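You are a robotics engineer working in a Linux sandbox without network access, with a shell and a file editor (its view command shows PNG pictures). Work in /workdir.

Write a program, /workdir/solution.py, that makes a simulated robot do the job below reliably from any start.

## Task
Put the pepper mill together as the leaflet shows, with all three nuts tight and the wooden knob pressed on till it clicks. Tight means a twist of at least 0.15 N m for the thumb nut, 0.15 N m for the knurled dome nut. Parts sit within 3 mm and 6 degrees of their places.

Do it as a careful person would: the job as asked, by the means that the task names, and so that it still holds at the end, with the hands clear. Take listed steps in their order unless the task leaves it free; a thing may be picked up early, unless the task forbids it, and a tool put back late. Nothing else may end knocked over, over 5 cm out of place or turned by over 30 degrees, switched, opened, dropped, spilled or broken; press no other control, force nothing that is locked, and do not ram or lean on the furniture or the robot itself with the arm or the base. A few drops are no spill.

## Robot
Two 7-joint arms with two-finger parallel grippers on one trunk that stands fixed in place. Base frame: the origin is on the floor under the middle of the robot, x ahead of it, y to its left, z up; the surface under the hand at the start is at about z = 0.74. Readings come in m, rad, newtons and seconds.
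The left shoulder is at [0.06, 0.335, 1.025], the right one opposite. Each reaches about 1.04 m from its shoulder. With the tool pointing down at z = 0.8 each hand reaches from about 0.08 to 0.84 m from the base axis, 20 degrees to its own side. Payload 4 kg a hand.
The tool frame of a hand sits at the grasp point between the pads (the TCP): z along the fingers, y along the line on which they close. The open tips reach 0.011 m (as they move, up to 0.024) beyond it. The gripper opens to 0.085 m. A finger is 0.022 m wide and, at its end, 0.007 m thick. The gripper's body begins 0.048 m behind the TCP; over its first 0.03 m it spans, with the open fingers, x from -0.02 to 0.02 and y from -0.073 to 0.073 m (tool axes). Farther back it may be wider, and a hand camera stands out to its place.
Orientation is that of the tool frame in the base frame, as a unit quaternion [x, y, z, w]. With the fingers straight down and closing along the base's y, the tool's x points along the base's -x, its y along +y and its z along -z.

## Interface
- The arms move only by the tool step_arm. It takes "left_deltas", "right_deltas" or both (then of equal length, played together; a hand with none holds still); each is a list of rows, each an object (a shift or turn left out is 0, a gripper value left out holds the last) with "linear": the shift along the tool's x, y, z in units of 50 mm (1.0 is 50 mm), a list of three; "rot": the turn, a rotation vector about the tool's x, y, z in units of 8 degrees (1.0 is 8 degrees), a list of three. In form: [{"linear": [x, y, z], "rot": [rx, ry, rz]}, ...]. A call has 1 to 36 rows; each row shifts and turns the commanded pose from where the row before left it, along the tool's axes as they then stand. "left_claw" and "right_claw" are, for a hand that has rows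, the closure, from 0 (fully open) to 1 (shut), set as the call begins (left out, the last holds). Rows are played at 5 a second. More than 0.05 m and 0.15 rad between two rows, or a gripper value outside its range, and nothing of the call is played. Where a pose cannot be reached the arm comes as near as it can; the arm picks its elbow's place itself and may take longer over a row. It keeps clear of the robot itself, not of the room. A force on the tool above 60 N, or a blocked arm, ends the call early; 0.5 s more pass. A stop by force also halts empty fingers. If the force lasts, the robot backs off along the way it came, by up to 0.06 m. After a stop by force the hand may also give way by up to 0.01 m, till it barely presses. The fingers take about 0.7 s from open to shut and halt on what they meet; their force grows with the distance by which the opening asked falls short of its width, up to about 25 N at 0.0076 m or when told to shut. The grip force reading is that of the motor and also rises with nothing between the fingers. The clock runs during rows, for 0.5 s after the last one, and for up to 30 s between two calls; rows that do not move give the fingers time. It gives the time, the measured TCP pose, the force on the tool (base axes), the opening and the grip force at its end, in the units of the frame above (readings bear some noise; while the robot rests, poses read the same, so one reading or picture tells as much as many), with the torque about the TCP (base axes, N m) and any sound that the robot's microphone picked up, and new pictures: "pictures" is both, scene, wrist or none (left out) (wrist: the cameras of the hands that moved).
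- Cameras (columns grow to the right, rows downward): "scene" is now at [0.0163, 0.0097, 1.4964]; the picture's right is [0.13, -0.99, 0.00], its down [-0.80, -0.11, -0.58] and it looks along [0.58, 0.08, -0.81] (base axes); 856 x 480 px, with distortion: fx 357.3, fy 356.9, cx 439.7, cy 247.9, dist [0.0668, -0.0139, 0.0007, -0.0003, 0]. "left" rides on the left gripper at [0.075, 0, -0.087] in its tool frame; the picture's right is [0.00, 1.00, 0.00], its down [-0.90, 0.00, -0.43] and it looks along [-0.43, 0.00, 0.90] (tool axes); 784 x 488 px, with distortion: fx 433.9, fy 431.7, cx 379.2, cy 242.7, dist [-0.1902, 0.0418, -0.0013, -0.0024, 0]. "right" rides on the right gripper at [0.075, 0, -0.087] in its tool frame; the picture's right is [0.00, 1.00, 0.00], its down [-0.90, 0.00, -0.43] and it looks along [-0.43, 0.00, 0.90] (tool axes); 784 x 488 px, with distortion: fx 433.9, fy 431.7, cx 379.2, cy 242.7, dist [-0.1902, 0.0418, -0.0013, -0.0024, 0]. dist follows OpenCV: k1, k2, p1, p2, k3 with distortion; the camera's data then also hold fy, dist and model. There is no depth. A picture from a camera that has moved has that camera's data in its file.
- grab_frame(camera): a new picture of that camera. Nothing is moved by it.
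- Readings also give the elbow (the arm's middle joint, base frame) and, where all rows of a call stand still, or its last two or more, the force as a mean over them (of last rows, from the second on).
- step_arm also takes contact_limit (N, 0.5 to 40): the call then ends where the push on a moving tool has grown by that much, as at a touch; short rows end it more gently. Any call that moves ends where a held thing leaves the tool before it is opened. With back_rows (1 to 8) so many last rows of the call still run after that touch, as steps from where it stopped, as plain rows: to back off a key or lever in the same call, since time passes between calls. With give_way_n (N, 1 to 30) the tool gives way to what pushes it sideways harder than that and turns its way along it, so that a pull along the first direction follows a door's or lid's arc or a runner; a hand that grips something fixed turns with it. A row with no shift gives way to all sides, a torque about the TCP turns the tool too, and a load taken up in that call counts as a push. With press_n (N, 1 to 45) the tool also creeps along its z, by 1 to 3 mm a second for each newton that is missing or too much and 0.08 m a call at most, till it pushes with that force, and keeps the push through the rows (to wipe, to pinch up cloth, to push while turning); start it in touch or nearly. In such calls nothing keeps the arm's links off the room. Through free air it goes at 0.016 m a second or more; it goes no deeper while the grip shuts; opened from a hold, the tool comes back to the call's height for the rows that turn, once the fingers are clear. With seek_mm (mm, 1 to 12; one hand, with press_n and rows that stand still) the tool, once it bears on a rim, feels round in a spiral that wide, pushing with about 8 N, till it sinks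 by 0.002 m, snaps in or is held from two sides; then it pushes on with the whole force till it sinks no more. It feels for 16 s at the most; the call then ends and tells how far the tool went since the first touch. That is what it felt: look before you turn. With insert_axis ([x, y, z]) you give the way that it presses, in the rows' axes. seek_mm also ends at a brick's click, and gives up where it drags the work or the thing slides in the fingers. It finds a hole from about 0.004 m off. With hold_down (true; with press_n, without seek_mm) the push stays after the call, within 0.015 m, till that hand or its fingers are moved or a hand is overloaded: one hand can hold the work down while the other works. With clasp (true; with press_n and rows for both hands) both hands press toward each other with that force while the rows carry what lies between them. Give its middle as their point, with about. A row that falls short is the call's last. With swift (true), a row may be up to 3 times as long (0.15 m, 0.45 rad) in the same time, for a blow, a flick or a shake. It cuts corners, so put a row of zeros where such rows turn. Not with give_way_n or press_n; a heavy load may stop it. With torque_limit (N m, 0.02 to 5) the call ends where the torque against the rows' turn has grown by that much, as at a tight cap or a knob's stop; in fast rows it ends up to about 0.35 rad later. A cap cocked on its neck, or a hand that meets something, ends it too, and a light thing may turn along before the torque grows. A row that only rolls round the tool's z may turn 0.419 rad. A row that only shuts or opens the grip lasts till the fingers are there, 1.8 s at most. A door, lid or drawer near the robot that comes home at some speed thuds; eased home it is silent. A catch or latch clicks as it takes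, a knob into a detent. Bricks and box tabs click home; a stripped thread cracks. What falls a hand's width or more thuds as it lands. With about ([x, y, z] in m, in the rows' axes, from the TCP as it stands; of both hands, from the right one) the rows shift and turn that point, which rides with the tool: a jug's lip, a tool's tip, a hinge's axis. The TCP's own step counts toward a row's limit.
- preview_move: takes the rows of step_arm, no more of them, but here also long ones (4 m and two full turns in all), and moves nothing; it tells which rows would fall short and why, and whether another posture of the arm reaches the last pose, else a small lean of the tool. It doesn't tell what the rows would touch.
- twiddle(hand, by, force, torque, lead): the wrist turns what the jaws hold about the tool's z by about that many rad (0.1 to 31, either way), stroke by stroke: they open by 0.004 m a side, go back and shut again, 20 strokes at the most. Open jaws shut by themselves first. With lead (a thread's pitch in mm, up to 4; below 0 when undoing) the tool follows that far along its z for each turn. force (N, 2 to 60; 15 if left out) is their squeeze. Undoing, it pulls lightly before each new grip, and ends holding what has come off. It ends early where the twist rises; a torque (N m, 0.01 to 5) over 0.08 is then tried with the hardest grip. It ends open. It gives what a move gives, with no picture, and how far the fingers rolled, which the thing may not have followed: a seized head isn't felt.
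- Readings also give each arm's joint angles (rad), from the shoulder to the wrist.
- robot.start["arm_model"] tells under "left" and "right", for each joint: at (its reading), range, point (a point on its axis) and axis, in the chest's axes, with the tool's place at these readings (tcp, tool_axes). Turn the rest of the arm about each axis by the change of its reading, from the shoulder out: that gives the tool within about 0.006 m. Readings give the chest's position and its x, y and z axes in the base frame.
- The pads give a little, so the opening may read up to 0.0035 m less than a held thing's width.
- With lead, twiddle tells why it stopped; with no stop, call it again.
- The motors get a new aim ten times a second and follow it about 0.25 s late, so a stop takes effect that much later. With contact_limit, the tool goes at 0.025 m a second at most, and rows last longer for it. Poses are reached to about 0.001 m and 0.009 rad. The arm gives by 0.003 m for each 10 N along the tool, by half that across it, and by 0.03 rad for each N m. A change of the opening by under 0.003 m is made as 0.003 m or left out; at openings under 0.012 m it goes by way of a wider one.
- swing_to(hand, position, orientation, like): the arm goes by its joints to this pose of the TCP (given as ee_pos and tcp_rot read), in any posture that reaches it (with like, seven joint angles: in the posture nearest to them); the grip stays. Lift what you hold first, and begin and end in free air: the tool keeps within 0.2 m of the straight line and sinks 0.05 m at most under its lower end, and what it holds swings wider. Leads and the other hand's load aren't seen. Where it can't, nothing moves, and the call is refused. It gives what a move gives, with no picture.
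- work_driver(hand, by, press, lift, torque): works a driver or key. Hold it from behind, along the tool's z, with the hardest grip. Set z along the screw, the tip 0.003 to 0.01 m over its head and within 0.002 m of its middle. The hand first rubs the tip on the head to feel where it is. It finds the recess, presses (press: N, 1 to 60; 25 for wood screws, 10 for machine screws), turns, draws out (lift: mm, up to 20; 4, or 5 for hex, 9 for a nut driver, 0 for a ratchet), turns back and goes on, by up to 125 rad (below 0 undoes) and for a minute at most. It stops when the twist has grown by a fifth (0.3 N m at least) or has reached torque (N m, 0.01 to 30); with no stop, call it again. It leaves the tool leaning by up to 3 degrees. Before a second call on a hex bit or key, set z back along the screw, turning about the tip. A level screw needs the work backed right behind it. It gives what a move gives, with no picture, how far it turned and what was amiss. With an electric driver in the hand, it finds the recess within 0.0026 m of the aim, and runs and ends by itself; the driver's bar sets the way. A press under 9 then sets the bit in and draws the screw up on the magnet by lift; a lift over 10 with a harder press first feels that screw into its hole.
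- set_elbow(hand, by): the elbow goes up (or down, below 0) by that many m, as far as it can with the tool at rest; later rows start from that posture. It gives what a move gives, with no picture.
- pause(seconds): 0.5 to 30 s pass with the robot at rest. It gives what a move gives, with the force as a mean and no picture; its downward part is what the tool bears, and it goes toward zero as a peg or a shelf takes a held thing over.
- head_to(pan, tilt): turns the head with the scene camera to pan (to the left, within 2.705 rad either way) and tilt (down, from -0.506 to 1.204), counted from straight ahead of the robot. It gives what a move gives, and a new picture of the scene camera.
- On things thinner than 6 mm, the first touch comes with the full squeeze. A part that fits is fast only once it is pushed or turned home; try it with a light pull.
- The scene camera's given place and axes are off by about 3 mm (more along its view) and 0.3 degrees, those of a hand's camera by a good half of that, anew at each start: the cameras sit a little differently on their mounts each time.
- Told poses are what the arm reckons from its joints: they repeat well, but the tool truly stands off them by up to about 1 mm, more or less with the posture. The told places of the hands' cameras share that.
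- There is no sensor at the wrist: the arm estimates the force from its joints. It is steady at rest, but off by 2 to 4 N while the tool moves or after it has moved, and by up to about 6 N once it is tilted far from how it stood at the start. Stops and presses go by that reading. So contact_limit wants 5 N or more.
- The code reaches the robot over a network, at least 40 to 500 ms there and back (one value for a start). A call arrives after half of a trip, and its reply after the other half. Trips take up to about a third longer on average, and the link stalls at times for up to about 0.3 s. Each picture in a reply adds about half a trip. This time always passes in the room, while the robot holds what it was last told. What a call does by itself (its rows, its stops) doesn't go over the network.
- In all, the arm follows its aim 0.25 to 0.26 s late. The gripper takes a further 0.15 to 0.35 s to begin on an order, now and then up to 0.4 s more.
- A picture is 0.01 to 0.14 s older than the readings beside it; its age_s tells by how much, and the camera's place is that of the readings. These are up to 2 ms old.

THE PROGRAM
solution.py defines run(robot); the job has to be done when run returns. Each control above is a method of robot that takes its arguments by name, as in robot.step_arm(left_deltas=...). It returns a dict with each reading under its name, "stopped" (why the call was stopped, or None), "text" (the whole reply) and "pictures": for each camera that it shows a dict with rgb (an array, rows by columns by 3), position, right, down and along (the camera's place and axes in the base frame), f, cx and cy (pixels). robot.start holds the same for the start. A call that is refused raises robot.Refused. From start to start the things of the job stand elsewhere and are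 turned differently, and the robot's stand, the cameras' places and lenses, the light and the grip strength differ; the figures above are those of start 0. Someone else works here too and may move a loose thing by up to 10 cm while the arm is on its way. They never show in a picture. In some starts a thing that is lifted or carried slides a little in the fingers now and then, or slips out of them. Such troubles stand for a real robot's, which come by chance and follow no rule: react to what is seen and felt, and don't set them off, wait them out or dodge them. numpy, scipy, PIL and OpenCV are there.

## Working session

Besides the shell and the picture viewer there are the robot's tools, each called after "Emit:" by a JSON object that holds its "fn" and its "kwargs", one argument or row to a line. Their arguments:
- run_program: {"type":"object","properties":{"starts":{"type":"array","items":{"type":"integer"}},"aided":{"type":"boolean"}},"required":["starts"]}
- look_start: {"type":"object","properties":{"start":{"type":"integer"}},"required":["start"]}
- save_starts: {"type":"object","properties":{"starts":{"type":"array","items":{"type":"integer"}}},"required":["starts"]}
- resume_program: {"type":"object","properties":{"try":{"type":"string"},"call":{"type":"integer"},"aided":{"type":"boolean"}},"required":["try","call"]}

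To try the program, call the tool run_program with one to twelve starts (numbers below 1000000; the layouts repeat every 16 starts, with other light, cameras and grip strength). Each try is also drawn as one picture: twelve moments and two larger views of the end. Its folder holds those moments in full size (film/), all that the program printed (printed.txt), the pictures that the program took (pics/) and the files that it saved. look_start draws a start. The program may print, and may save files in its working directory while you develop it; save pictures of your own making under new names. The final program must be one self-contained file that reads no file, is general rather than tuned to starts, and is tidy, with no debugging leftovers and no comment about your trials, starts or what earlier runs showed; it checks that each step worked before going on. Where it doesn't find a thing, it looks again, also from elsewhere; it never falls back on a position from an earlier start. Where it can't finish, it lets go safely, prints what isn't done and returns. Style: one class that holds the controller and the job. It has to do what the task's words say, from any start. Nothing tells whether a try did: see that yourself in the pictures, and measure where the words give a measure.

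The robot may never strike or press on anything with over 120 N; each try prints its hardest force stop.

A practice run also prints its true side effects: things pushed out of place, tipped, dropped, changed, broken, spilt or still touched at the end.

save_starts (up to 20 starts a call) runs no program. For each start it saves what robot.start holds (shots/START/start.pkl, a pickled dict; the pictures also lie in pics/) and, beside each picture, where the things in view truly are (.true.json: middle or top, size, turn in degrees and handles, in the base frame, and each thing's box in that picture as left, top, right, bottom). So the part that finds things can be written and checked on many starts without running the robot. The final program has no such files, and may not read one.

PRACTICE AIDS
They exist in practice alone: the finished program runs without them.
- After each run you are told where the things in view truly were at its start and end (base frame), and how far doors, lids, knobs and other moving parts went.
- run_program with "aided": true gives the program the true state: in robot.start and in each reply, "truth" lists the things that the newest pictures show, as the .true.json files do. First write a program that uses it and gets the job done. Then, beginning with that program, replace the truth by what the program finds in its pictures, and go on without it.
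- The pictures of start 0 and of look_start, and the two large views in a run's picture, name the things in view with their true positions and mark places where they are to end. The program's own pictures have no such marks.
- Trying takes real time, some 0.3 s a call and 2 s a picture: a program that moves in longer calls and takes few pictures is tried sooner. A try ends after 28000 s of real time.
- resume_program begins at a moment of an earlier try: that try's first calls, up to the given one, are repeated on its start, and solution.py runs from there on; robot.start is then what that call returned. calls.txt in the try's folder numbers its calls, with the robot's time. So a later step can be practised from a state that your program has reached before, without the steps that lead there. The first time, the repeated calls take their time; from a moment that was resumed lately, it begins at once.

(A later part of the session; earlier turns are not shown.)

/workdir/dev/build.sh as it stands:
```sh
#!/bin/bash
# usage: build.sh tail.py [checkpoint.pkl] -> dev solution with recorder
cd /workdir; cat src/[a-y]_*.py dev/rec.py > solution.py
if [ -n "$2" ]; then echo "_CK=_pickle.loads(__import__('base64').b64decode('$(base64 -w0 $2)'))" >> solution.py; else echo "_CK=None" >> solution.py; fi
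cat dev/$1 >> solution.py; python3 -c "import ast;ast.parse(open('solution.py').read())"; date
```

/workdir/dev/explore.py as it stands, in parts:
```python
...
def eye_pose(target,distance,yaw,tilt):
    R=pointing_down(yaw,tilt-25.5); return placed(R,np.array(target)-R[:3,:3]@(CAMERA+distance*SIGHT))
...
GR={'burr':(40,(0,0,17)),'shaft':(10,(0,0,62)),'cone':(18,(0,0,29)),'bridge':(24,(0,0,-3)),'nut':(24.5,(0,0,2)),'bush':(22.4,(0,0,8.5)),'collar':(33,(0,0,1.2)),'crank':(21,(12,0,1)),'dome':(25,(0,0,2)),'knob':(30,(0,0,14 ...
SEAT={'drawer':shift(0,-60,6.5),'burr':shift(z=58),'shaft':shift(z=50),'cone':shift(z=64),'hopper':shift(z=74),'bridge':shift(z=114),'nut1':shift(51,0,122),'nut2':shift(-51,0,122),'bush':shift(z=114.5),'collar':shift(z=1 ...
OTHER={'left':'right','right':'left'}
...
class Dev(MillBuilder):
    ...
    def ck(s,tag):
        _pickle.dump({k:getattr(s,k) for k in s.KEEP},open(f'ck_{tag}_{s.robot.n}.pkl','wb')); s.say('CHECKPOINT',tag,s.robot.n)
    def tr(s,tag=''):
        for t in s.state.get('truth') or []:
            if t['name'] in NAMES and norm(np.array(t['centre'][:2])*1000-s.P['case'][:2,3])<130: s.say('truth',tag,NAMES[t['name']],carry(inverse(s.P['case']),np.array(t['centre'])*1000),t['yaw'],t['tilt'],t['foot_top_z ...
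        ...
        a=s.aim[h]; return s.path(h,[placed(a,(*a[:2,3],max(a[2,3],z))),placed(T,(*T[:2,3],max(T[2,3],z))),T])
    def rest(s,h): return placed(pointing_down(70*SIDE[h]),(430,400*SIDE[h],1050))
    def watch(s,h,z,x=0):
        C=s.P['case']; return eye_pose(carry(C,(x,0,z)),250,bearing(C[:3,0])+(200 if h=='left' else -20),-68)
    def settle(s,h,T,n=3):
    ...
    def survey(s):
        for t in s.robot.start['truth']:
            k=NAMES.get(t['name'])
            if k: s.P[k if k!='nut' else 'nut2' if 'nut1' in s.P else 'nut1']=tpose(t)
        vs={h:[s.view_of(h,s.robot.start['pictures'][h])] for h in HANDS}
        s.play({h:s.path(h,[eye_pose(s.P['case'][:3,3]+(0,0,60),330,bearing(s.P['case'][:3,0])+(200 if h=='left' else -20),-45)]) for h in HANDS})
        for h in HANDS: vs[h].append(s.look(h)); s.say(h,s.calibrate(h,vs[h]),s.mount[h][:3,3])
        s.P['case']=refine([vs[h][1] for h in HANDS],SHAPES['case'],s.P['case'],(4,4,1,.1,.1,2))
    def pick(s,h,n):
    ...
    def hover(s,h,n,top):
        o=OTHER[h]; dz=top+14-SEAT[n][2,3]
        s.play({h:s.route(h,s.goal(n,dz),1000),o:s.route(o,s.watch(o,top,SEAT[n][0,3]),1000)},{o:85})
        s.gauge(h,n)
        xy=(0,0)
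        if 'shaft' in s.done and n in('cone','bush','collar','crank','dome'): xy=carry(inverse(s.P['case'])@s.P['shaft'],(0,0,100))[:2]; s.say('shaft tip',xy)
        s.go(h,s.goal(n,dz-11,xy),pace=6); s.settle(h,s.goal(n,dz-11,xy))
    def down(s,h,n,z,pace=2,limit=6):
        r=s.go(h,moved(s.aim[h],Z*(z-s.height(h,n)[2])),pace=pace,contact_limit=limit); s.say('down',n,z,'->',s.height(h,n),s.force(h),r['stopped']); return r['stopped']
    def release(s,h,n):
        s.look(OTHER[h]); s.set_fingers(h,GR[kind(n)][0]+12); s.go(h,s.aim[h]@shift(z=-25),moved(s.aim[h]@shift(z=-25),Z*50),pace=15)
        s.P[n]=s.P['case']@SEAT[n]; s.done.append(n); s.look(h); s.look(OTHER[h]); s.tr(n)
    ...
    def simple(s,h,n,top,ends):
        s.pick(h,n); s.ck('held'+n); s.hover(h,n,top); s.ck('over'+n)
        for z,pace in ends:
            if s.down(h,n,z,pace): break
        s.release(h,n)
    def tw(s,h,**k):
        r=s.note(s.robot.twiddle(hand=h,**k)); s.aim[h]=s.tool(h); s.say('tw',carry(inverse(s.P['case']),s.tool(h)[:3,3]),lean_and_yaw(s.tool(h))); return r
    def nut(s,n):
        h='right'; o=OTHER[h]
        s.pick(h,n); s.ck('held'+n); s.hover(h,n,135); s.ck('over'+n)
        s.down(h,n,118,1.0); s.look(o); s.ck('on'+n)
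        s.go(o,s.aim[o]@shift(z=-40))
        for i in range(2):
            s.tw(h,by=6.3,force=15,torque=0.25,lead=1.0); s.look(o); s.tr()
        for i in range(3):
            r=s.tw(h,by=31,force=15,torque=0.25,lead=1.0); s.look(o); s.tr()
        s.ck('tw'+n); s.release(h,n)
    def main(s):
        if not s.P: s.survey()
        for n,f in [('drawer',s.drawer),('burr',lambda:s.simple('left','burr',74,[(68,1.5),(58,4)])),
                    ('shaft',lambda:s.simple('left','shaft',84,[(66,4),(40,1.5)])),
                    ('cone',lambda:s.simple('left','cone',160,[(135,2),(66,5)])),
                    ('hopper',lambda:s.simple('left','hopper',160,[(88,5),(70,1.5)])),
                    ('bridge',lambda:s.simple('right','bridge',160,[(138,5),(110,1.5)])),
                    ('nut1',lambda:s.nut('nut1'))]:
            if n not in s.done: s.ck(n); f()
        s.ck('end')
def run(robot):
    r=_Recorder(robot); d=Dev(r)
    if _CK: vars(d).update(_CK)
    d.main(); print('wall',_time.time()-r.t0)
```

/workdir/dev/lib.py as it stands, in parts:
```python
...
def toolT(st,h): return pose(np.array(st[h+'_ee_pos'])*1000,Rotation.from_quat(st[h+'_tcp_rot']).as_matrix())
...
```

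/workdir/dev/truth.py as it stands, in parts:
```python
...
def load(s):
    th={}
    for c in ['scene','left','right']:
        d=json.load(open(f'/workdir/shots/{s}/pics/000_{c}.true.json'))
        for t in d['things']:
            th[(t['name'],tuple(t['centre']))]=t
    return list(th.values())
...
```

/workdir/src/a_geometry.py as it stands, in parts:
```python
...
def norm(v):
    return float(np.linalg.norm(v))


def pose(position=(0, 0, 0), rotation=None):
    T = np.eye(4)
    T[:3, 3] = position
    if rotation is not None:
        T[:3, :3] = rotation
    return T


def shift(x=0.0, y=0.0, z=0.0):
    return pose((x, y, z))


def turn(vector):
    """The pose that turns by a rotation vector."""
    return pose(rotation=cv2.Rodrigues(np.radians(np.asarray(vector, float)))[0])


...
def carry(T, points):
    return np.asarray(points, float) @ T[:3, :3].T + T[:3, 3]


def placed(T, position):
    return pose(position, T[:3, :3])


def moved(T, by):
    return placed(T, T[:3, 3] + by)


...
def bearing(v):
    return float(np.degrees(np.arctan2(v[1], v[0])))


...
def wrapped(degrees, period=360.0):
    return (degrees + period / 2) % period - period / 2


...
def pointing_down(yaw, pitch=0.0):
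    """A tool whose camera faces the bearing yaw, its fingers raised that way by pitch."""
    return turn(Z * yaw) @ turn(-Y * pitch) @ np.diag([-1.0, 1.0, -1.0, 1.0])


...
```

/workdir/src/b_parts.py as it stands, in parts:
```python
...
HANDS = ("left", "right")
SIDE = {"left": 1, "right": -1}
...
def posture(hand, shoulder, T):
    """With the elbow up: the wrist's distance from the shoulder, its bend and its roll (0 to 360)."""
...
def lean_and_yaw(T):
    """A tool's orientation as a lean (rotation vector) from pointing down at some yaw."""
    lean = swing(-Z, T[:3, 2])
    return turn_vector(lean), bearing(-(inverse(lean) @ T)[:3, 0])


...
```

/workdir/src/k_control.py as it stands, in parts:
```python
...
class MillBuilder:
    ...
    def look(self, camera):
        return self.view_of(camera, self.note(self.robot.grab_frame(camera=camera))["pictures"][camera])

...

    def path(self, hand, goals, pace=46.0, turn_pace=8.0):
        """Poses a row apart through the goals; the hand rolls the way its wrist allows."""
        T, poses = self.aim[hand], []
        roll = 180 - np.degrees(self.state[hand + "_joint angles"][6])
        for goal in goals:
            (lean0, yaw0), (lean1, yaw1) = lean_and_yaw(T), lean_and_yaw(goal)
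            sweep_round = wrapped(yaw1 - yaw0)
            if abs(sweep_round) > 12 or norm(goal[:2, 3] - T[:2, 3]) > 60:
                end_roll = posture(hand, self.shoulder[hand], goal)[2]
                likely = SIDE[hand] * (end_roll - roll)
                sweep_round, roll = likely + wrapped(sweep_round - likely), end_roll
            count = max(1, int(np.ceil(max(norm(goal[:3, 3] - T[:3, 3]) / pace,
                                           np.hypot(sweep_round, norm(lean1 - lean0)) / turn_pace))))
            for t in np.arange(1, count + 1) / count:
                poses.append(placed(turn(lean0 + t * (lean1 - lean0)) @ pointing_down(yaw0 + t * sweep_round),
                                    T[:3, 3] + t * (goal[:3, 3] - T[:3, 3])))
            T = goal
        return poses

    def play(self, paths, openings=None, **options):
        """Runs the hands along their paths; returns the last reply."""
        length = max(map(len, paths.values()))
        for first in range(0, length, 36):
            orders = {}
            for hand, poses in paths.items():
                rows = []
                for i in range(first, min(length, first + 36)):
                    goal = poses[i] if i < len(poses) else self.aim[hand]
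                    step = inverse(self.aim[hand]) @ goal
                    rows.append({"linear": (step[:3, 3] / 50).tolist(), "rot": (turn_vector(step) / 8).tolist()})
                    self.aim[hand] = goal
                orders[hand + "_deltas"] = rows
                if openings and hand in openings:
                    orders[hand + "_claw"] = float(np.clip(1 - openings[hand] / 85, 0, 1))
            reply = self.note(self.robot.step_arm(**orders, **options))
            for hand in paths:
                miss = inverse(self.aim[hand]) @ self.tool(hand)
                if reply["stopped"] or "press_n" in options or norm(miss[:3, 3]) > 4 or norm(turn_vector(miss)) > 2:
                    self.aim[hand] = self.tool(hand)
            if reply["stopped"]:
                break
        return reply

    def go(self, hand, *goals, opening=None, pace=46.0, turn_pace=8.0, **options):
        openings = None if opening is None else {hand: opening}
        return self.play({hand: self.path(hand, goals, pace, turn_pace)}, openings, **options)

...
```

```bash
cd /workdir/runs/007_start0; grep -v "truth.*\(dome\|bush\|knob\|drawer\|burr\|cone\|hopper\|shaft\|bridge\)\|grab_frame" log.txt | cut -c1-520 | tail -42
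```

```text
   # CHECKPOINT heldnut1 11
12 t=275.0 w=64 step_arm hover<nut<main {'right_deltas': 36, 'left_deltas': 36, 'left_claw': 0.0} l:[470.0, 244.6, 1016.9] F[0.5, 3.2, 0.8] g85.3/0.1 q67=[1.293, -1.361] r:[556.9, 42.0, 916.8] F[-1.3, 0.2, -0.3] g23.2/24.6 q67=[1.34, 1.011]  stops so far: 1
13 t=280.7 w=78 step_arm hover<nut<main {'right_deltas': 21, 'left_deltas': 21, 'left_claw': 0.0} l:[490.9, 165.2, 900.0] F[-0.1, 0.3, -1.2] g85.3/0.1 q67=[1.41, -2.855] r:[557.4, 41.9, 917.1] F[-0.8, -0.2, -0.7] g23.2/24.8 q67=[1.342, 1.012]  stops so far: 1
   # gauge [-0.7 -0.2 -0.2 -0.1  0.2  0.3] [ 0.2 -1.3 -0.  -1.2 -0.4  0. ] [-0.5 -0.   0.8 -0.  -0.2 -0.1] [ 0.3  0.3  0.1 -0. ]
16 t=283.7 w=87 step_arm hover<nut<main {'right_deltas': 2} r:[557.9, 41.6, 904.8] F[-1.7, -0.8, -0.1] g23.2/24.7 q67=[1.274, 1.005]  stops so far: 1
   # settle [ 0.4  0.6 -0. ] [0.2 0.  0.4]
17 t=284.7 w=89 step_arm settle<hover<nut<main {'right_deltas': 1} r:[558.9, 43.3, 905.0] F[-1.4, -1.3, 0.1] g23.2/25.5 q67=[1.278, 1.014]  stops so far: 1
   # settle [-0.6 -1.1 -0.2] [-0. -0.  0.]
18 t=285.7 w=90 step_arm settle<hover<nut<main {'right_deltas': 1} r:[557.8, 41.7, 905.1] F[-1.1, -0.4, -0.2] g23.2/24.5 q67=[1.272, 1.014]  stops so far: 1
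   # settle [ 0.5  0.5 -0.3] [-0. -0.  0.]
19 t=286.8 w=92 step_arm settle<hover<nut<main {'right_deltas': 1} r:[559.2, 41.8, 904.8] F[-1.1, -0.9, -0.7] g23.2/25.3 q67=[1.276, 1.014]  stops so far: 1
   # CHECKPOINT overnut1 19
20 t=290.1 w=101 step_arm down<nut<main {'right_deltas': 21, 'contact_limit': 6} r:[557.8, 42.9, 896.4] F[-4.5, -0.2, 1.1] g23.2/25.0 q67=[1.26, 1.014] STOP stopped in row 13 (right hand): the force on the tool changed by as much as was asked; the commanded pose now lies on the row's line, as far along as the tool got stops so far: 1 stopped in row 13 (right hand): the force on the tool changed by as much as was asked; the commanded pose now lies on the row's line, as far along as the tool got
   # down nut1 118 -> [ 50.1  -0.5 129.6] [-4.5 -0.2  1.1] stopped in row 13 (right hand): the force on the tool changed by as much as was asked; the commanded pose now lies on the row's line, as far along as the tool got
   # CHECKPOINT onnut1 21
22 t=291.8 w=109 step_arm nut<main {'left_deltas': 1} l:[471.9, 200.3, 898.4] F[0.1, 1.1, -2.3] g85.3/0.2 q67=[1.433, -2.868]  stops so far: 1
23 t=314.7 w=170 twiddle tw<nut<main {'hand': 'right', 'by': 6.3, 'force': 15, 'torque': 0.25, 'lead': 1.0} r:[558.4, 42.8, 895.4] F[-1.7, -0.1, -0.3] g35.6/0.0 q67=[1.285, -1.888]  stops so far: 1 fingers rolled: 6.301 strokes: 3
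   # tw [ 49.8   1.1 154.9] (array([-0. , -0.9,  0. ]), 97.54190145152344)
   # truth  case [ 0.5  7.2 66.8] -81.0 0 [0.74, 0.875]
   # truth  nut [ 50.6   1.7 134.5] -15.0 0 [0.868, 0.882]
25 t=346.7 w=256 twiddle tw<nut<main {'hand': 'right', 'by': 6.3, 'force': 15, 'torque': 0.25, 'lead': 1.0} r:[558.6, 42.4, 893.8] F[-1.9, -0.5, -0.7] g35.6/0.1 q67=[1.276, -1.929]  stops so far: 1 fingers rolled: 6.301 strokes: 3
   # tw [ 50.2   1.3 153.3] (array([-0.4, -1.2,  0. ]), 96.64728453874694)
   # truth  case [ 0.5  7.2 66.8] -82.0 0 [0.74, 0.875]
   # truth  nut [ 50.5   1.7 133.5] -16.0 0 [0.867, 0.881]
27 t=419.2 w=434 twiddle tw<nut<main {'hand': 'right', 'by': 31, 'force': 15, 'torque': 0.25, 'lead': 1.0} r:[558.8, 41.5, 891.6] F[-1.6, -0.6, -0.6] g35.6/0.1 q67=[1.312, -2.894]  stops so far: 1 fingers rolled: 16.755 strokes: 6
   # tw [ 51.1   1.3 151.1] (array([-0.7, -0.9,  0. ]), 36.47138292323857)
   # truth  case [ 1.5  7.1 66.8] -81.0 0 [0.74, 0.875]
   # truth  nut [ 51.5   1.5 130.5] 104.0 0 [0.864, 0.878]
29 t=472.7 w=566 twiddle tw<nut<main {'hand': 'right', 'by': 31, 'force': 15, 'torque': 0.25, 'lead': 1.0} r:[559.3, 41.6, 890.2] F[-1.0, -1.1, -0.1] g35.6/0.0 q67=[1.293, -2.026] STOP the twist at the wrist rose to the torque asked for stops so far: 1 fingers rolled: 8.831 strokes: 5 stopped: the twist at the wrist rose to the torque asked for
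   # tw [ 51.1   1.9 149.7] (array([-1. , -0.4,  0. ]), 91.9447902146809)
   # truth  case [ 1.5  7.1 66.8] -81.0 0 [0.74, 0.875]
   # truth  nut [ 51.7   2.5 129.5] -66.0 0 [0.863, 0.877]
31 t=485.3 w=601 twiddle tw<nut<main {'hand': 'right', 'by': 31, 'force': 15, 'torque': 0.25, 'lead': 1.0} r:[559.3, 41.5, 890.4] F[-1.3, -0.3, -0.5] g35.6/0.1 q67=[1.302, -2.058] STOP the twist at the wrist rose to the torque asked for stops so far: 1 fingers rolled: 0.035 strokes: 2 stopped: the twist at the wrist rose to the torque asked for
   # tw [ 51.2   1.8 149.9] (array([-1.1, -0.2,  0. ]), 90.0)
   # truth  case [ 1.5  7.1 66.8] -81.0 0 [0.74, 0.875]
   # truth  nut [ 51.7   2.5 129.5] -68.0 0 [0.863, 0.877]
   # CHECKPOINT twnut1 32
34 t=487.5 w=609 step_arm set_fingers<release<nut<main {'right_deltas': 1, 'right_claw': 0.571} r:[559.3, 41.5, 890.4] F[-1.3, -0.3, -0.6] g35.6/0.1 q67=[1.302, -2.058]  stops so far: 1
35 t=489.6 w=612 step_arm release<nut<main {'right_deltas': 6} r:[558.7, 41.8, 965.9] F[-0.8, -1.1, -1.1] g35.6/0.0 q67=[1.494, -2.08]  stops so far: 1
   # truth nut1 case [ 1.5  7.1 66.8] -81.0 0 [0.74, 0.875]
   # truth nut1 nut [ 51.7   2.5 129.5] -68.0 0 [0.863, 0.877]
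   # CHECKPOINT end 37
```

```bash
cd /workdir/dev; python3 - <<'E'
from lib import *
for f in sorted(glob.glob('../runs/006_start0/v*.pkl'))[::3]+sorted(glob.glob('../runs/007_start0/v*.pkl'))[::3]:
    a=pickle.load(open(f,'rb')); st=a['st']; out=f[-9:-4]+' '+a['who'][:14].ljust(14)
    for h in HANDS:
        T=toolT(st,h); q=st[h+'_joint angles']
        out+=f" | E{np.round(np.array(st[h+'_elbow'])*1000).astype(int)} pred{np.round(posture(h,np.array([60,335*SIDE[h],1025]),T)).astype(int)} act {np.degrees(q[5]):.0f} {180-np.degrees(q[6]):.0f} q5 {np.degrees(q[4]):.0f}"
    print(out)
st=pickle.load(open('../shots/0/start.pkl','rb')); print(np.degrees(st['arm_model']['left']['range']))
E
```

```text
v000l start          | E[ 187  333 1426] pred[574  87  27] act 87 36 q5 10 | E[ 188 -325 1426] pred[580  87  28] act 88 36 q5 9
v002l survey<main    | E[ 244  547 1335] pred[321  71   9] act 58 13 q5 -78 | E[ 334 -507 1290] pred[394  69  21] act 42 24 q5 -78
v007l pick<drawer<ma | E[ 266  328 1392] pred[447  44 188] act 45 178 q5 -9 | E[ 127 -372 1438] pred[503  75  60] act 76 63 q5 4
v016r gauge<drawer<m | E[ 233  243 1398] pred[419  41 137] act 41 146 q5 9 | E[ 374 -609 1005] pred[449  94 356] act 44 5 q5 -64
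v029r drawer<main    | E[ 214  196 1393] pred[487  53 222] act 53 215 q5 -8 | E[ 374 -609 1006] pred[448  94 356] act 44 5 q5 -65
v037l pick<simple<ma | E[ 315  321 1359] pred[429  32 207] act 32 210 q5 4 | E[ 122 -401 1435] pred[502  75  60] act 76 69 q5 10
v049r release<simple | E[ 359  267 1314] pred[566  56 126] act 59 141 q5 23 | E[ 343 -624  920] pred[446  93 358] act 24 23 q5 -43
v055l pick<simple<ma | E[ 241  350 1404] pred[468  27 171] act 27 180 q5 6 | E[ 121 -408 1434] pred[502  75  60] act 76 71 q5 11
v065l gauge<hover<si | E[ 327  279 1346] pred[590  68 125] act 70 137 q5 17 | E[ 342 -626  925] pred[441  94 359] act 24 23 q5 -43
v076l release<simple | E[ 318  278 1353] pred[599  72 125] act 73 137 q5 17 | E[ 343 -626  927] pred[441  93 359] act 23 24 q5 -43
v081l pick<simple<ma | E[ 401  420 1255] pred[674  76 136] act 77 138 q5 6 | E[ 123 -409 1433] pred[504  76  61] act 77 71 q5 11
v090r gauge<hover<si | E[ 301  270 1364] pred[599  72 125] act 73 133 q5 12 | E[ 349 -633  983] pred[413  93   4] act 20 23 q5 -52
v101r release<simple | E[ 310  268 1358] pred[585  67 125] act 68 133 q5 12 | E[ 350 -633  985] pred[413  92   4] act 20 23 q5 -53
v109l pick<simple<ma | E[ 350  242 1317] pred[509  35 174] act 31 157 q5 10 | E[ 122 -404 1434] pred[504  75  61] act 76 71 q5 10
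v121r release<simple | E[ 227  190 1385] pred[448  31 160] act 29 154 q5 24 | E[ 350 -633  985] pred[414  92   4] act 20 24 q5 -51
v127r pick<simple<ma | E[ 134  343 1439] pred[504  75  60] act 76 58 q5 -1 | E[ 403 -416 1253] pred[637  68  76] act 65 88 q5 -5
v138r gauge<hover<si | E[ 373  420 1291] pred[320  92 355] act 108 355 q5 -90 | E[ 334 -130 1274] pred[690  86 124] act 85 128 q5 10
v147r release<simple | E[ 373  420 1291] pred[320  92 355] act 108 355 q5 -90 | E[ 328 -132 1282] pred[689  86 123] act 86 126 q5 9
v000l start          | E[ 373  420 1291] pred[321  92 355] act 108 355 q5 -90 | E[ 328 -132 1282] pred[689  86 123] act 86 126 q5 9
v009r pick<nut<main  | E[ 129  351 1439] pred[503  75  60] act 75 60 q5 1 | E[ 397 -199 1240] pred[639  61 127] act 60 128 q5 2
v021l nut<main       | E[ 389  545 1175] pred[336  95 344] act 81 344 q5 -93 | E[ 329 -157 1298] pred[647  72 119] act 72 122 q5 6
v028l nut<main       | E[ 370  571 1175] pred[334  93 344] act 82 344 q5 -87 | E[ 275  -75 1281] pred[647  72   1] act 75 346 q5 -25
v033l release<nut<ma | E[ 370  571 1175] pred[334  93 343] act 82 344 q5 -87 | E[ 293  -98 1287] pred[652  74 308] act 75 298 q5 -16
[[-175.  175.]
 [-126.  126.]
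 [-175.  175.]
 [   2.  145.]
 [-175.  175.]
 [-117.  117.]
 [-175.  175.]]
```

```bash
cd /workdir; python3 - <<'E'
s=open('src/k_control.py').read()
a=s.index("    def path(self"); b=s.index("    def play(self")
s=s[:a]+'''    def path(self, hand, goals, pace=46.0, turn_pace=8.0):
        """Poses a row apart through the goals; the hand rolls the way its wrist allows."""
        T, poses = self.aim[hand], []
        roll = 180 - np.degrees(self.state[hand + "_joint angles"][6])
        for goal in goals:
            (lean0, yaw0), (lean1, yaw1) = lean_and_yaw(T), lean_and_yaw(goal)
            short, ways = wrapped(yaw1 - yaw0), []
            far = abs(short) > 12 or norm(goal[:2, 3] - T[:2, 3]) > 100 or norm(lean1 - lean0) > 20
            for spin in (short, short - np.copysign(360, short))[:1 + far]:
                count = max(1, int(np.ceil(max(norm(goal[:3, 3] - T[:3, 3]) / pace,
                                               np.hypot(spin, norm(lean1 - lean0)) / turn_pace))))
                way = [placed(turn(lean0 + t * (lean1 - lean0)) @ pointing_down(yaw0 + t * spin),
                              T[:3, 3] + t * (goal[:3, 3] - T[:3, 3])) for t in np.arange(1, count + 1) / count]
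                end = np.unwrap([roll] + [posture(hand, self.shoulder[hand], P)[2] for P in way], period=360)[-1]
                ways.append((abs(end - 180), end, way))
            _, roll, way = min(ways, key=lambda entry: entry[0])
            poses += way
            T = goal
        return poses

'''+s[b:]
open('src/k_control.py','w').write(s)
s=open('dev/explore.py').read()
s=s.replace("C=s.P['case']; return eye_pose(carry(C,(x,0,z)),250,bearing(C[:3,0])+(200 if h=='left' else -20),-68)","C=s.P['case']; return eye_pose(carry(C,(x,0,z)),250,bearing(C[:3,0])+(15 if h=='left' else 165),55+25.5-25.5+0)@pose()")
s=s.replace("def rest(s,h): return placed(pointing_down(70*SIDE[h]),(430,400*SIDE[h],1050))","def rest(s,h): return moved(s.watch(h,150)@shift(z=-70),Z*50)")
a=s.index("    def nut(s,n)"); b=s.index("def run(")
s=s[:a]+'''    def nut(s,n):
        h='right'; o=OTHER[h]
        s.pick(h,n); s.ck('held'+n); s.hover(h,n,135); s.ck('over'+n)
        s.down(h,n,118,1.0); s.look(o); s.ck('on'+n)
        s.go(o,s.aim[o]@shift(z=-40))
        s.tw(h,by=6.3,force=15,lead=1.0); s.look(o); s.tr()
        s.tw(h,by=12,force=15); s.look(o); s.tr()
        for i in range(3):
            r=s.tw(h,by=31,force=15,torque=0.25,lead=1.0); s.look(o); s.tr()
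            if r['stopped']: break
        s.ck('tw'+n); s.release(h,n)
    def dome(s):
        h='right'; o=OTHER[h]; n='dome'
        s.pick(h,n); s.ck('held'+n); s.hover(h,n,160); s.ck('over'+n)
        s.down(h,n,143,1.0); s.look(o); s.ck('on'+n)
        s.tw(h,by=3,force=15,lead=1.0); s.look(o); s.tr()
        s.tw(h,by=6.3,force=15,lead=1.0); s.look(o); s.tr()
    def main(s):
        if not s.P: s.survey()
        for n,f in [('nut2',lambda:s.nut('nut2')),
                    ('bush',lambda:s.simple('right','bush',160,[(135,2),(125,4),(110,1.5)])),
                    ('collar',lambda:s.simple('right','collar',160,[(126,1.5)])),
                    ('crank',lambda:s.simple('right','crank',160,[(135,1.2)])),
                    ('dome',s.dome)]:
            if n not in s.done: s.ck(n); f()
        s.ck('end')
'''+s[b:]
s=s.replace("'bridge':shift(z=114),","'bridge':shift(z=114.5),")
open('dev/explore.py','w').write(s)
E
dev/build.sh explore.py runs/007_start0/ck_end_37.pkl; tail -2 runs/007_start0/calls.txt; head -2 runs/007_start0/calls.txt
```

```text
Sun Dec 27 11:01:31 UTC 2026
184 489.9 s grab_frame
185 490.5 s grab_frame
1 4.5 s step_arm
2 4.8 s grab_frame
```

```bash
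cd /workdir; sed -i "s/(15 if h=='left' else 165),55+25.5-25.5+0)@pose()/(15 if h=='left' else 165),62)/; s/for n,f in \[('nut2'/for n,f in [('nut1',lambda:s.nut('nut1')),('nut2'/" dev/explore.py
python3 - <<'E'
s=open('/workdir/dev/explore.py').read()
s=s.replace("""        s.tw(h,by=12,force=15); s.look(o); s.tr()
""","""        if n=='nut1': s.tw(h,by=18,force=15); s.look(o); s.tr()
        else:
            for i in range(4):
                roll=180-np.degrees(s.state[h+'_joint angles'][6]); a=s.aim[h]; back=roll-25
                k=int(np.ceil(abs(back)/23.5)); s.play({h:[a]*3+[a@turn(-Z*back*(j+1)/k) for j in range(k)]},{h:33})
                a=s.aim[h]; s.play({h:[a]*5+[a@turn(Z*23.5*(j+1))@shift(z=23.5*(j+1)/360) for j in range(13)]},{h:19},torque_limit=0.15)
            s.look(o); s.tr()
""")
open('/workdir/dev/explore.py','w').write(s)
E
dev/build.sh explore.py runs/006_start0/ck_end_148.pkl
```

```text
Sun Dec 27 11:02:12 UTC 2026
```

Emit:
{"fn": "resume_program", "kwargs": {
  "try": "006_start0",
  "call": 148,
  "aided": true
}}

```text
start 0: the program ran to its end; ended at 827 s after 157 calls; force stops 1, the hardest at 68 N; side effects: mill shaft is still touched; picture: runs/008_start0/film.png
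truly, at the start (base frame, m): pepper mill case middle [0.556, 0.093, 0.807], turned -82.0 degrees; mill drawer middle [0.49, 0.434, 0.765], turned 15.0 degrees; square outer burr middle [0.482, 0.286, 0.763], turned 20.0 degrees; mill shaft middle [0.648, 0.279, 0.803], turned -99.0 degrees; cone burr middle [0.702, 0.46, 0.769], turned 162.0 degrees; copper hopper middle [0.653, 0.38, 0.768], turned -99.0 degrees; mill bridge middle [0.687, -0.198, 0.76], turned -90.0 degrees; brass bush middle [0.539, -0.02, 0.748], turned 118.0 degrees; steel collar middle [0.575, -0.2, 0.752], turned -90.0 degrees; mill crank middle [0.635, -0.192, 0.769], turned -90.0 degrees; thumb nut middle [0.645, -0.086, 0.755], turned -44.0 degrees; thumb nut middle [0.587, -0.144, 0.755], turned 100.0 degrees; knurled dome nut middle [0.41, -0.046, 0.749], turned -45.0 degrees; wooden crank knob middle [0.696, 0.06, 0.757], turned -33.0 degrees; ribbed white board middle [0.595, -0.2, 0.75], turned -90.0 degrees
truly, at the end (base frame, m): pepper mill case middle [0.563, 0.094, 0.807], turned -80.0 degrees; mill drawer middle [0.544, 0.091, 0.765], turned -80.0 degrees; square outer burr middle [0.557, 0.093, 0.813], turned -80.0 degrees; mill shaft middle [0.559, 0.093, 0.845], turned -169.0 degrees; cone burr middle [0.559, 0.093, 0.825], turned 114.0 degrees; copper hopper middle [0.557, 0.094, 0.835], turned -140.0 degrees; mill bridge middle [0.558, 0.092, 0.859], turned -79.0 degrees; brass bush middle [0.539, -0.02, 0.748], turned 118.0 degrees; steel collar middle [0.534, 0.089, 0.863], turned -89.0 degrees; mill crank middle [0.562, 0.038, 0.89], turned -72.0 degrees; thumb nut middle [0.549, 0.142, 0.87], turned 34.0 degrees; knurled dome nut middle [0.421, -0.102, 0.749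], turned -39.0 degrees; wooden crank knob middle [0.696, 0.06, 0.757], turned -33.0 degrees; large white board middle [0.577, 0.381, 0.759], turned -99.0 degrees; mill leaflet middle [0.863, 0.078, 0.873], turned -88.0 degrees; ribbed white board middle [0.595, -0.2, 0.75], turned -90.0 degrees
wall 1386.5815880298615
```

```bash
cd /workdir/runs/008_start0; grep -v "truth.*\(drawer\|burr\|cone\|hopper\|bridge\|knob\|case\)\|grab_frame\|settle\|set_fingers" log.txt | sed 's/stops so far: [0-9]*//; s/the commanded pose now.*//; s/step_arm //;s/<main//; s/_deltas//g' | cut -c1-250 | awk '!/pick<|release</' | head -150
```

```text
   # CHECKPOINT nut1 0
   # fit nut1 [-1.5  1.2  1.2] 0.6252144048399184
   # gripped 23.2 [-0.1 -0.2 26.5] [ 0.   0.  26.7]
   # CHECKPOINT heldnut1 10
11 t=264.8 w=48 hover<nut {'right': 10, 'left': 10, 'left_claw': 0.0} l:[514.8, 141.2, 967.8] F[-0.7, 2.0, 0.2] g85.3/0.1 q67=[0.805, -1.365] r:[557.1, 41.6, 917.8] F[-1.7, -0.2, 0.1] g23.2/24.6 q67=[1.328, 1.007]  
   # gauge [-1.3 -0.1 -0.   0.   0.3  0.2] [ 0.1 -1.8  0.   0.7 -0.8 -0. ] [-0.9  1.1  0.2 -0.3 -0.  -0.1] [ 0.6  0.2  0.2 -0. ]
14 t=267.7 w=58 hover<nut {'right': 2} r:[558.8, 42.6, 905.6] F[-0.9, -0.4, -0.5] g23.2/24.9 q67=[1.318, 1.023]  
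   # CHECKPOINT overnut1 17
18 t=274.2 w=78 down<nut {'right': 19, 'contact_limit': 6} r:[559.1, 41.9, 896.6] F[-1.5, -1.3, 0.2] g23.2/25.1 q67=[1.297, 1.026] STOP stopped in row 13 (right hand): the force on the tool changed by as much as was asked; 
   # down nut1 118 -> [ 50.9  -0.3 129.5] [-1.5 -1.3  0.2] stopped in row 13 (right hand): the force on the tool changed by as much as was asked; 
   # CHECKPOINT onnut1 19
20 t=275.9 w=83 nut {'left': 1} l:[505.5, 163.6, 1000.7] F[-0.3, 0.8, -0.2] g85.3/0.0 q67=[0.901, -1.415]  
21 t=298.4 w=146 twiddle tw<nut {'hand': 'right', 'by': 6.3, 'force': 15, 'lead': 1.0} r:[559.2, 42.3, 895.3] F[-1.7, 0.3, -0.9] g35.6/0.0 q67=[1.314, -1.881]   fingers rolled: 6.301 strokes: 3
   # tw [ 50.8   1.9 154.7] (array([0.8, 0.7, 0. ]), 97.54190145152344)
   # truth  shaft [  1.4   1.9 104.6] -171.0 0 [0.79, 0.899]
   # truth  bush [109.  -26.7   7.1] 118.0 0 [0.74, 0.757]
   # truth  nut [ 51.    1.7 134.4] -15.0 0 [0.868, 0.882]
23 t=370.9 w=352 twiddle tw<nut {'hand': 'right', 'by': 18, 'force': 15} r:[558.3, 42.2, 893.3] F[-1.9, -0.8, -0.6] g35.6/0.1 q67=[1.311, -2.866]   fingers rolled: 16.755 strokes: 6
   # tw [ 50.7   1.  152.7] (array([ 1., -0.,  0.]), 37.34116682291401)
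   # truth  shaft [  1.2   1.  104.6] -171.0 0 [0.79, 0.899]
   # truth  bush [109.  -26.7   7.1] 118.0 0 [0.74, 0.757]
   # truth  nut [ 50.8   0.8 131.4] 105.0 0 [0.865, 0.879]
25 t=450.0 w=537 twiddle tw<nut {'hand': 'right', 'by': 31, 'force': 15, 'torque': 0.25, 'lead': 1.0} r:[557.6, 41.1, 891.7] F[-2.0, -1.7, -0.1] g35.6/0.0 q67=[1.258, -2.035] STOP the twist at the wrist rose to the torque asked for  fingers rolled: 1
   # tw [ 51.7   0.2 151.1] (array([ 0.9, -0.4,  0. ]), 90.16208130496295)
   # truth  shaft [  1.2   1.  104.6] -171.0 0 [0.79, 0.899]
   # truth  bush [109.  -26.7   7.1] 118.0 0 [0.74, 0.757]
   # truth  nut [ 51.8   0.6 129.4] -68.0 0 [0.863, 0.877]
   # CHECKPOINT twnut1 26
   # truth nut1 shaft [  1.2   1.  104.6] -171.0 0 [0.79, 0.899]
   # truth nut1 bush [109.  -26.7   7.1] 118.0 0 [0.74, 0.757]
   # truth nut1 nut [ 51.8   0.6 129.4] -68.0 0 [0.863, 0.877]
   # CHECKPOINT nut2 31
   # fit nut2 [0.2 1.4 0.5] 0.7752311411748957
   # gripped 23.2 [ 0.6  0.5 27. ] [ 0.   0.  26.7]
   # CHECKPOINT heldnut2 41
42 t=476.9 w=590 hover<nut {'right': 31, 'left': 31, 'left_claw': 0.0} l:[499.1, 242.5, 966.8] F[0.4, 2.3, 1.1] g85.3/0.1 q67=[0.974, -1.154] r:[542.3, 142.3, 918.6] F[-2.1, 0.0, 2.1] g23.2/24.8 q67=[1.527, 0.864]  
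   # gauge [ 0.9  0.1  0.7  0.2  0.3 -0. ] [ 2.  -1.1 -1.6 -0.3 -0.7 -0. ] [-0.3  0.3  0.3 -0.3  0.   0.1] [-0.5  0.  -0.6  0. ]
45 t=480.2 w=602 hover<nut {'right': 2} r:[542.3, 142.3, 907.8] F[-1.9, -1.3, -1.0] g23.2/24.8 q67=[1.464, 0.862]  
   # CHECKPOINT overnut2 48
49 t=486.8 w=613 down<nut {'right': 19, 'contact_limit': 6} r:[544.0, 140.8, 900.7] F[-0.8, -0.9, -0.1] g23.2/25.1 q67=[1.452, 0.855] STOP stopped in row 12 (right hand): the force on the tool changed by as much as was asked; 
   # down nut2 118 -> [-49.4   0.4 130.9] [-0.8 -0.9 -0.1] stopped in row 12 (right hand): the force on the tool changed by as much as was asked; 
   # CHECKPOINT onnut2 50
51 t=488.4 w=619 nut {'left': 1} l:[489.3, 264.9, 999.0] F[0.8, 0.4, 0.0] g85.3/0.0 q67=[1.073, -1.197]  
52 t=510.6 w=674 twiddle tw<nut {'hand': 'right', 'by': 6.3, 'force': 15, 'lead': 1.0} r:[542.8, 140.1, 900.7] F[-1.1, 0.1, -0.7] g35.6/0.1 q67=[1.435, -2.126]   fingers rolled: 6.301 strokes: 3
   # tw [-50.    0.  159.5] (array([ 0.9, -0.7,  0. ]), 96.80903659897747)
   # truth  shaft [ -0.3   0.1 103.9] -171.0 0 [0.79, 0.899]
   # truth  bush [108.1 -26.7   7. ] 118.0 0 [0.74, 0.757]
   # truth  nut [ 49.3   1.  128.9] -67.0 0 [0.863, 0.877]
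   # truth  nut [-50.8   0.3 133.8] -61.0 0 [0.868, 0.882]
54 t=517.4 w=687 nut {'right': 15, 'right_claw': 0.612} r:[543.8, 139.9, 901.1] F[-1.8, -0.9, -0.8] g32.3/0.2 q67=[1.525, 2.356]  
55 t=521.4 w=700 nut {'right': 18, 'right_claw': 0.776, 'torque_limit': 0.15} r:[543.0, 140.6, 901.0] F[-1.0, -0.1, 0.7] g23.2/16.1 q67=[1.436, 1.588] STOP stopped in row 9 (right hand): the torque grew by the amount asked; the commanded pose is now 
56 t=524.1 w=705 nut {'right': 6, 'right_claw': 0.612} r:[543.2, 140.4, 901.2] F[-1.8, -0.5, -0.7] g32.3/0.1 q67=[1.569, 2.471]  
57 t=528.1 w=715 nut {'right': 18, 'right_claw': 0.776, 'torque_limit': 0.15} r:[542.8, 140.8, 900.8] F[-1.8, -0.5, -0.1] g24.8/19.3 q67=[1.45, 1.62] STOP stopped in row 8 (right hand): the torque grew by the amount asked; the commanded pose is now t
58 t=530.9 w=720 nut {'right': 6, 'right_claw': 0.612} r:[543.4, 141.0, 900.9] F[-2.5, -0.5, -0.6] g33.2/0.0 q67=[1.593, 2.478]  
59 t=538.3 w=743 nut {'right': 18, 'right_claw': 0.776, 'torque_limit': 0.15} r:[542.8, 141.0, 899.8] F[-1.8, -0.4, -0.9] g23.2/16.9 q67=[1.552, -2.19] STOP stopped in row 18 (right hand): the torque grew by the amount asked; the commanded pose is no
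60 t=544.6 w=754 nut {'right': 15, 'right_claw': 0.612} r:[543.0, 140.9, 899.6] F[-0.2, -0.7, -0.8] g33.6/0.1 q67=[1.562, 2.133]  
61 t=550.3 w=770 nut {'right': 18, 'right_claw': 0.776, 'torque_limit': 0.15} r:[543.0, 141.1, 899.3] F[-2.4, 0.0, -0.2] g23.2/17.0 q67=[1.426, -0.04] STOP stopped in row 12 (right hand): the torque grew by the amount asked; the commanded pose is now
   # truth  shaft [ -0.3   0.1 103.9] -171.0 0 [0.79, 0.899]
   # truth  bush [108.1 -26.7   7. ] 118.0 0 [0.74, 0.757]
   # truth  nut [ 49.3   1.  128.9] -67.0 0 [0.863, 0.877]
   # truth  nut [-50.8   0.3 132.8] 106.0 0 [0.867, 0.881]
63 t=612.7 w=911 twiddle tw<nut {'hand': 'right', 'by': 31, 'force': 15, 'torque': 0.25, 'lead': 1.0} r:[542.7, 141.4, 896.0] F[-0.9, -0.9, -0.5] g35.6/0.0 q67=[1.424, -2.744]   fingers rolled: 15.359 strokes: 6
   # tw [-51.3   0.1 154.8] (array([ 0.9, -1.6,  0. ]), 58.053532583535066)
   # truth  shaft [ -0.3   0.1 103.9] -171.0 0 [0.79, 0.899]
   # truth  bush [108.1 -26.7   7. ] 118.0 0 [0.74, 0.757]
   # truth  nut [ 49.3   1.  128.9] -67.0 0 [0.863, 0.877]
   # truth  nut [-50.8   0.3 129.8] -54.0 0 [0.864, 0.878]
65 t=685.7 w=1093 twiddle tw<nut {'hand': 'right', 'by': 31, 'force': 15, 'torque': 0.25, 'lead': 1.0} r:[543.1, 141.1, 895.4] F[-1.1, 0.2, -0.1] g35.6/0.1 q67=[1.395, -0.597] STOP the twist at the wrist rose to the torque asked for  fingers rolled: 
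   # tw [-50.9   0.5 154.2] (array([ 1.1, -1.2,  0. ]), -170.2442382790764)
   # truth  shaft [ -0.2   1.1 103.9] -171.0 0 [0.79, 0.899]
   # truth  bush [108.1 -26.7   7. ] 118.0 0 [0.74, 0.757]
   # truth  nut [ 49.3   1.  128.9] -67.0 0 [0.863, 0.877]
   # truth  nut [-50.7   1.3 128.8] 32.0 0 [0.863, 0.877]
   # CHECKPOINT twnut2 66
   # truth nut2 shaft [ -0.2   1.1 103.9] -171.0 0 [0.79, 0.899]
   # truth nut2 bush [108.1 -26.7   7. ] 118.0 0 [0.74, 0.757]
   # truth nut2 nut [ 49.3   1.  128.9] -67.0 0 [0.863, 0.877]
   # truth nut2 nut [-50.7   1.3 128.8] 32.0 0 [0.863, 0.877]
   # CHECKPOINT bush 71
   # fit bush [-1.2  0.8  0.6] 0.746340261002211
   # gripped 0.0 [-16.2  24.1 106.3] [ 0.   0.  33.3]
   # CHECKPOINT heldbush 81
82 t=712.9 w=1159 hover<simple {'right': 17, 'left': 17, 'left_claw': 0.0} l:[505.9, 191.3, 992.2] F[0.4, 2.6, 0.1] g85.3/0.1 q67=[0.932, -1.337] r:[555.9, 101.3, 1019.5] F[-1.3, -0.6, -0.7] g0.0/17.6 q67=[1.997, 0.949]  , the hardest at 68 N
   # gauge [-0.8  1.7 -0.9  0.  -0.   2.4] [ 0.8 -1.8 -0.9 -0.8  0.6 -0. ] [-0.7 -0.3 -1.1  0.2  0.1 -0.1] [0.4 0.5 0.  0. ]
   # shaft tip [-0.7 -1.2]
85 t=715.9 w=1167 hover<simple {'right': 2} r:[556.6, 105.3, 1009.7] F[-1.3, -0.6, 1.1] g0.0/18.1 q67=[1.976, 0.965]  , the hardest at 68 N
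   # CHECKPOINT overbush 87
88 t=721.8 w=1175 down<simple {'right': 15, 'contact_limit': 6} r:[555.1, 105.3, 982.3] F[-2.1, -0.2, -0.6] g0.0/17.0 q67=[1.885, 0.81]  , the hardest at 68 N
   # down bush 135 -> [ -1.2  -1.7 134.3] [-2.1 -0.2 -0.6] None
89 t=723.2 w=1178 down<simple {'right': 3, 'contact_limit': 6} r:[555.6, 105.0, 973.3] F[-1.3, 0.3, -0.2] g0.0/17.8 q67=[1.862, 0.791]  , the hardest at 68 N
   # down bush 125 -> [ -0.8  -1.2 125.3] [-1.3  0.3 -0.2] None
90 t=726.2 w=1181 down<simple {'right': 11, 'contact_limit': 6} r:[555.5, 104.7, 957.7] F[-1.9, -1.0, 0.0] g0.0/17.5 q67=[1.827, 0.759]  , the hardest at 68 N
   # down bush 110 -> [ -0.5  -1.4 109.7] [-1.9 -1.   0. ] None
   # truth bush shaft [  0.    6.6 104.7] -170.0 0 [0.79, 0.899]
   # truth bush bush [107.6 -33.1   7.8] 118.0 0 [0.74, 0.757]
   # truth bush nut [ 49.8   6.4 129.8] -64.0 0 [0.863, 0.877]
   # truth bush nut [-49.8   6.9 129.7] 34.0 0 [0.863, 0.877]
   # CHECKPOINT collar 95
   # fit collar [-1.5  1.2 -0.1] 0.7928660668835199
   # gripped 34.0 [-0.1  0.5 24.9] [ 0.   0.  25.2]
   # CHECKPOINT heldcollar 105
106 t=751.4 w=1226 hover<simple {'right': 13, 'left': 13, 'left_claw': 0.0} l:[503.1, 190.2, 991.2] F[0.9, 1.1, 2.1] g85.3/0.1 q67=[0.892, -1.36] r:[551.1, 91.8, 938.9] F[-2.0, 0.0, -0.1] g34.0/25.0 q67=[1.745, 0.632]  , the hardest at 68 N
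   # gauge [ 0.2  1.3  0.7  0.  -0.2  1.2] [ 0.  -1.4  0.1 -0.7 -0.5 -0. ] [-2.1  1.2  1.  -0.1  0.3 -0. ] [0.2 1.  0.5 0. ]
   # shaft tip [ 0.1 -2.9]
109 t=754.4 w=1235 hover<simple {'right': 2} r:[550.8, 91.7, 928.3] F[-1.1, -1.2, 0.2] g34.0/25.0 q67=[1.709, 0.623]  , the hardest at 68 N
   # CHECKPOINT overcollar 109
110 t=756.7 w=1240 down<simple {'right': 25, 'contact_limit': 6} r:[551.1, 92.5, 924.2] F[-1.3, -0.1, 1.2] g34.0/24.2 q67=[1.698, 0.623] STOP stopped in row 8 (right hand): the force on the tool changed by as much as was asked; 
   # down collar 126 -> [ -0.6  -2.7 158.5] [-1.3 -0.1  1.2] stopped in row 8 (right hand): the force on the tool changed by as much as was asked; 
   # truth collar shaft [  0.2   5.4 104.1] -169.0 0 [0.79, 0.899]
   # truth collar bush [106.7 -36.6   6.9] 118.0 0 [0.74, 0.757]
   # truth collar collar [ -0.8 -18.9 122.1] -89.0 164 [0.854, 0.872]
   # truth collar nut [ 50.    4.1 129. ] -64.0 0 [0.863, 0.877]
   # truth collar nut [-49.6   6.7 129.2] 34.0 0 [0.863, 0.877]
   # CHECKPOINT crank 115
   # fit crank [-1.2 -0.1 -0.3] 0.6785136850812127
   # gripped 22.0 [12.  -0.6 26. ] [12.   0.  25.9]
   # CHECKPOINT heldcrank 125
126 t=780.5 w=1289 hover<simple {'right': 12, 'left': 12, 'left_claw': 0.0} l:[502.4, 189.8, 991.9] F[0.3, 1.5, 0.1] g85.3/0.2 q67=[0.878, -1.379] r:[555.5, 79.0, 941.0] F[-2.2, -1.9, -1.5] g22.0/25.0 q67=[1.73, 0.658]  , the hardest at 68 N
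   # gauge [-0.   3.1  0.1  0.2  0.  -0.1] [-0.4 -1.3 -0.3 -0.8  0.   0.5] [-1.2  0.4  0.1 -0.1  0.5  0. ] [-0.4  1.4 -0.  -0. ]
   # shaft tip [ 0.1 -5.4]
129 t=783.9 w=1299 hover<simple {'right': 2} r:[553.8, 78.4, 930.5] F[-2.0, -1.5, -1.5] g22.0/24.3 q67=[1.693, 0.613]  , the hardest at 68 N
   # CHECKPOINT overcrank 130
131 t=787.5 w=1306 down<simple {'right': 23, 'contact_limit': 6} r:[553.5, 80.4, 924.7] F[-1.9, -1.0, -0.6] g22.0/25.1 q67=[1.682, 0.609] STOP stopped in row 9 (right hand): the force on the tool changed by as much as was asked; 
   # down crank 135 -> [ -0.7  -5.5 157.4] [-1.9 -1.  -0.6] stopped in row 9 (right hand): the force on the tool changed by as much as was asked; 
   # truth crank shaft [  0.2   2.6 104. ] -169.0 0 [0.79, 0.899]
   # truth crank bush [106.8 -39.4   6.9] 118.0 0 [0.74, 0.757]
   # truth crank collar [ -0.7 -21.6 122.1] -89.0 164 [0.854, 0.872]
   # truth crank crank [ 54.9  -4.5 148.9] -72.0 0 [0.877, 0.903]
   # truth crank nut [ 50.1   1.5 128.9] -64.0 0 [0.863, 0.877]
   # truth crank nut [-49.6   3.9 129. ] 34.0 0 [0.863, 0.877]
   # CHECKPOINT dome 136
   # fit dome [-1.2  0.4  0.4] 0.5378891657650332
   # gripped 0.0 [-0.1 -0.7 25.8] [ 0.   0.  26.6]
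   # CHECKPOINT helddome 146
147 t=812.0 w=1348 hover<dome {'right': 12, 'left': 12, 'left_claw': 0.0} l:[505.4, 190.7, 992.4] F[1.6, -0.2, 1.4] g85.3/0.0 q67=[0.881, -1.381] r:[554.4, 91.9, 941.5] F[-2.1, -1.2, -0.3] g0.0/15.0 q67=[1.735, 0.672]  , the hardest at 68 N
   # gauge [-0.4  1.1 -1.  -0.2  0.3 -1.3] [-1.   0.9  1.1 -0.1  0.9 -0. ] [-0.5  0.2 -0.1 -0.2 -0.1 -0.1] [-0.   0.  -0.3  0. ]
   # shaft tip [-0.4 -5.5]
150 t=815.5 w=1357 hover<dome {'right': 3} r:[550.7, 90.1, 927.6] F[-2.6, -1.3, -0.6] g0.0/14.8 q67=[1.709, 0.625]  , the hardest at 68 N
   # CHECKPOINT overdome 151
152 t=820.4 w=1366 down<dome {'right': 20, 'contact_limit': 6} r:[550.4, 91.7, 917.7] F[-2.2, 0.4, 0.3] g0.0/15.1 q67=[1.672, 0.593] STOP stopped in row 15 (right hand): the force on the tool changed by as much as was asked; 
   # down dome 143 -> [ -1.1  -5.3 152.9] [-2.2  0.4  0.3] stopped in row 15 (right hand): the force on the tool changed by as much as was asked; 
   # CHECKPOINT ondome 153
154 t=823.3 w=1374 twiddle tw<dome {'hand': 'right', 'by': 3, 'force': 15, 'lead': 1.0} r:[550.5, 91.4, 917.7] F[-1.0, 0.1, 0.5] g0.0/14.4 q67=[1.682, 0.602] STOP the jaws are shut, and hold nothing , the hardest at 68 N fingers rolled: 0.0 strokes: 
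   # tw [ -0.   -6.4 177.6] (array([-0.5, -0.5,  0. ]), -80.02191544141193)
   # truth  shaft [  0.2   2.2 104.9] -169.0 1 [0.79, 0.899]
   # truth  bush [108.  -38.1   8.3] 118.0 0 [0.74, 0.757]
   # truth  collar [ -0.5 -23.1 122.9] -89.0 164 [0.854, 0.872]
   # truth  crank [ 54.7  -4.8 150.1] -72.0 0 [0.877, 0.903]
   # truth  nut [ 49.8   1.2 130.1] -64.0 0 [0.863, 0.877]
   # truth  nut [-49.9   1.3 129.8] 34.0 0 [0.863, 0.877]
```

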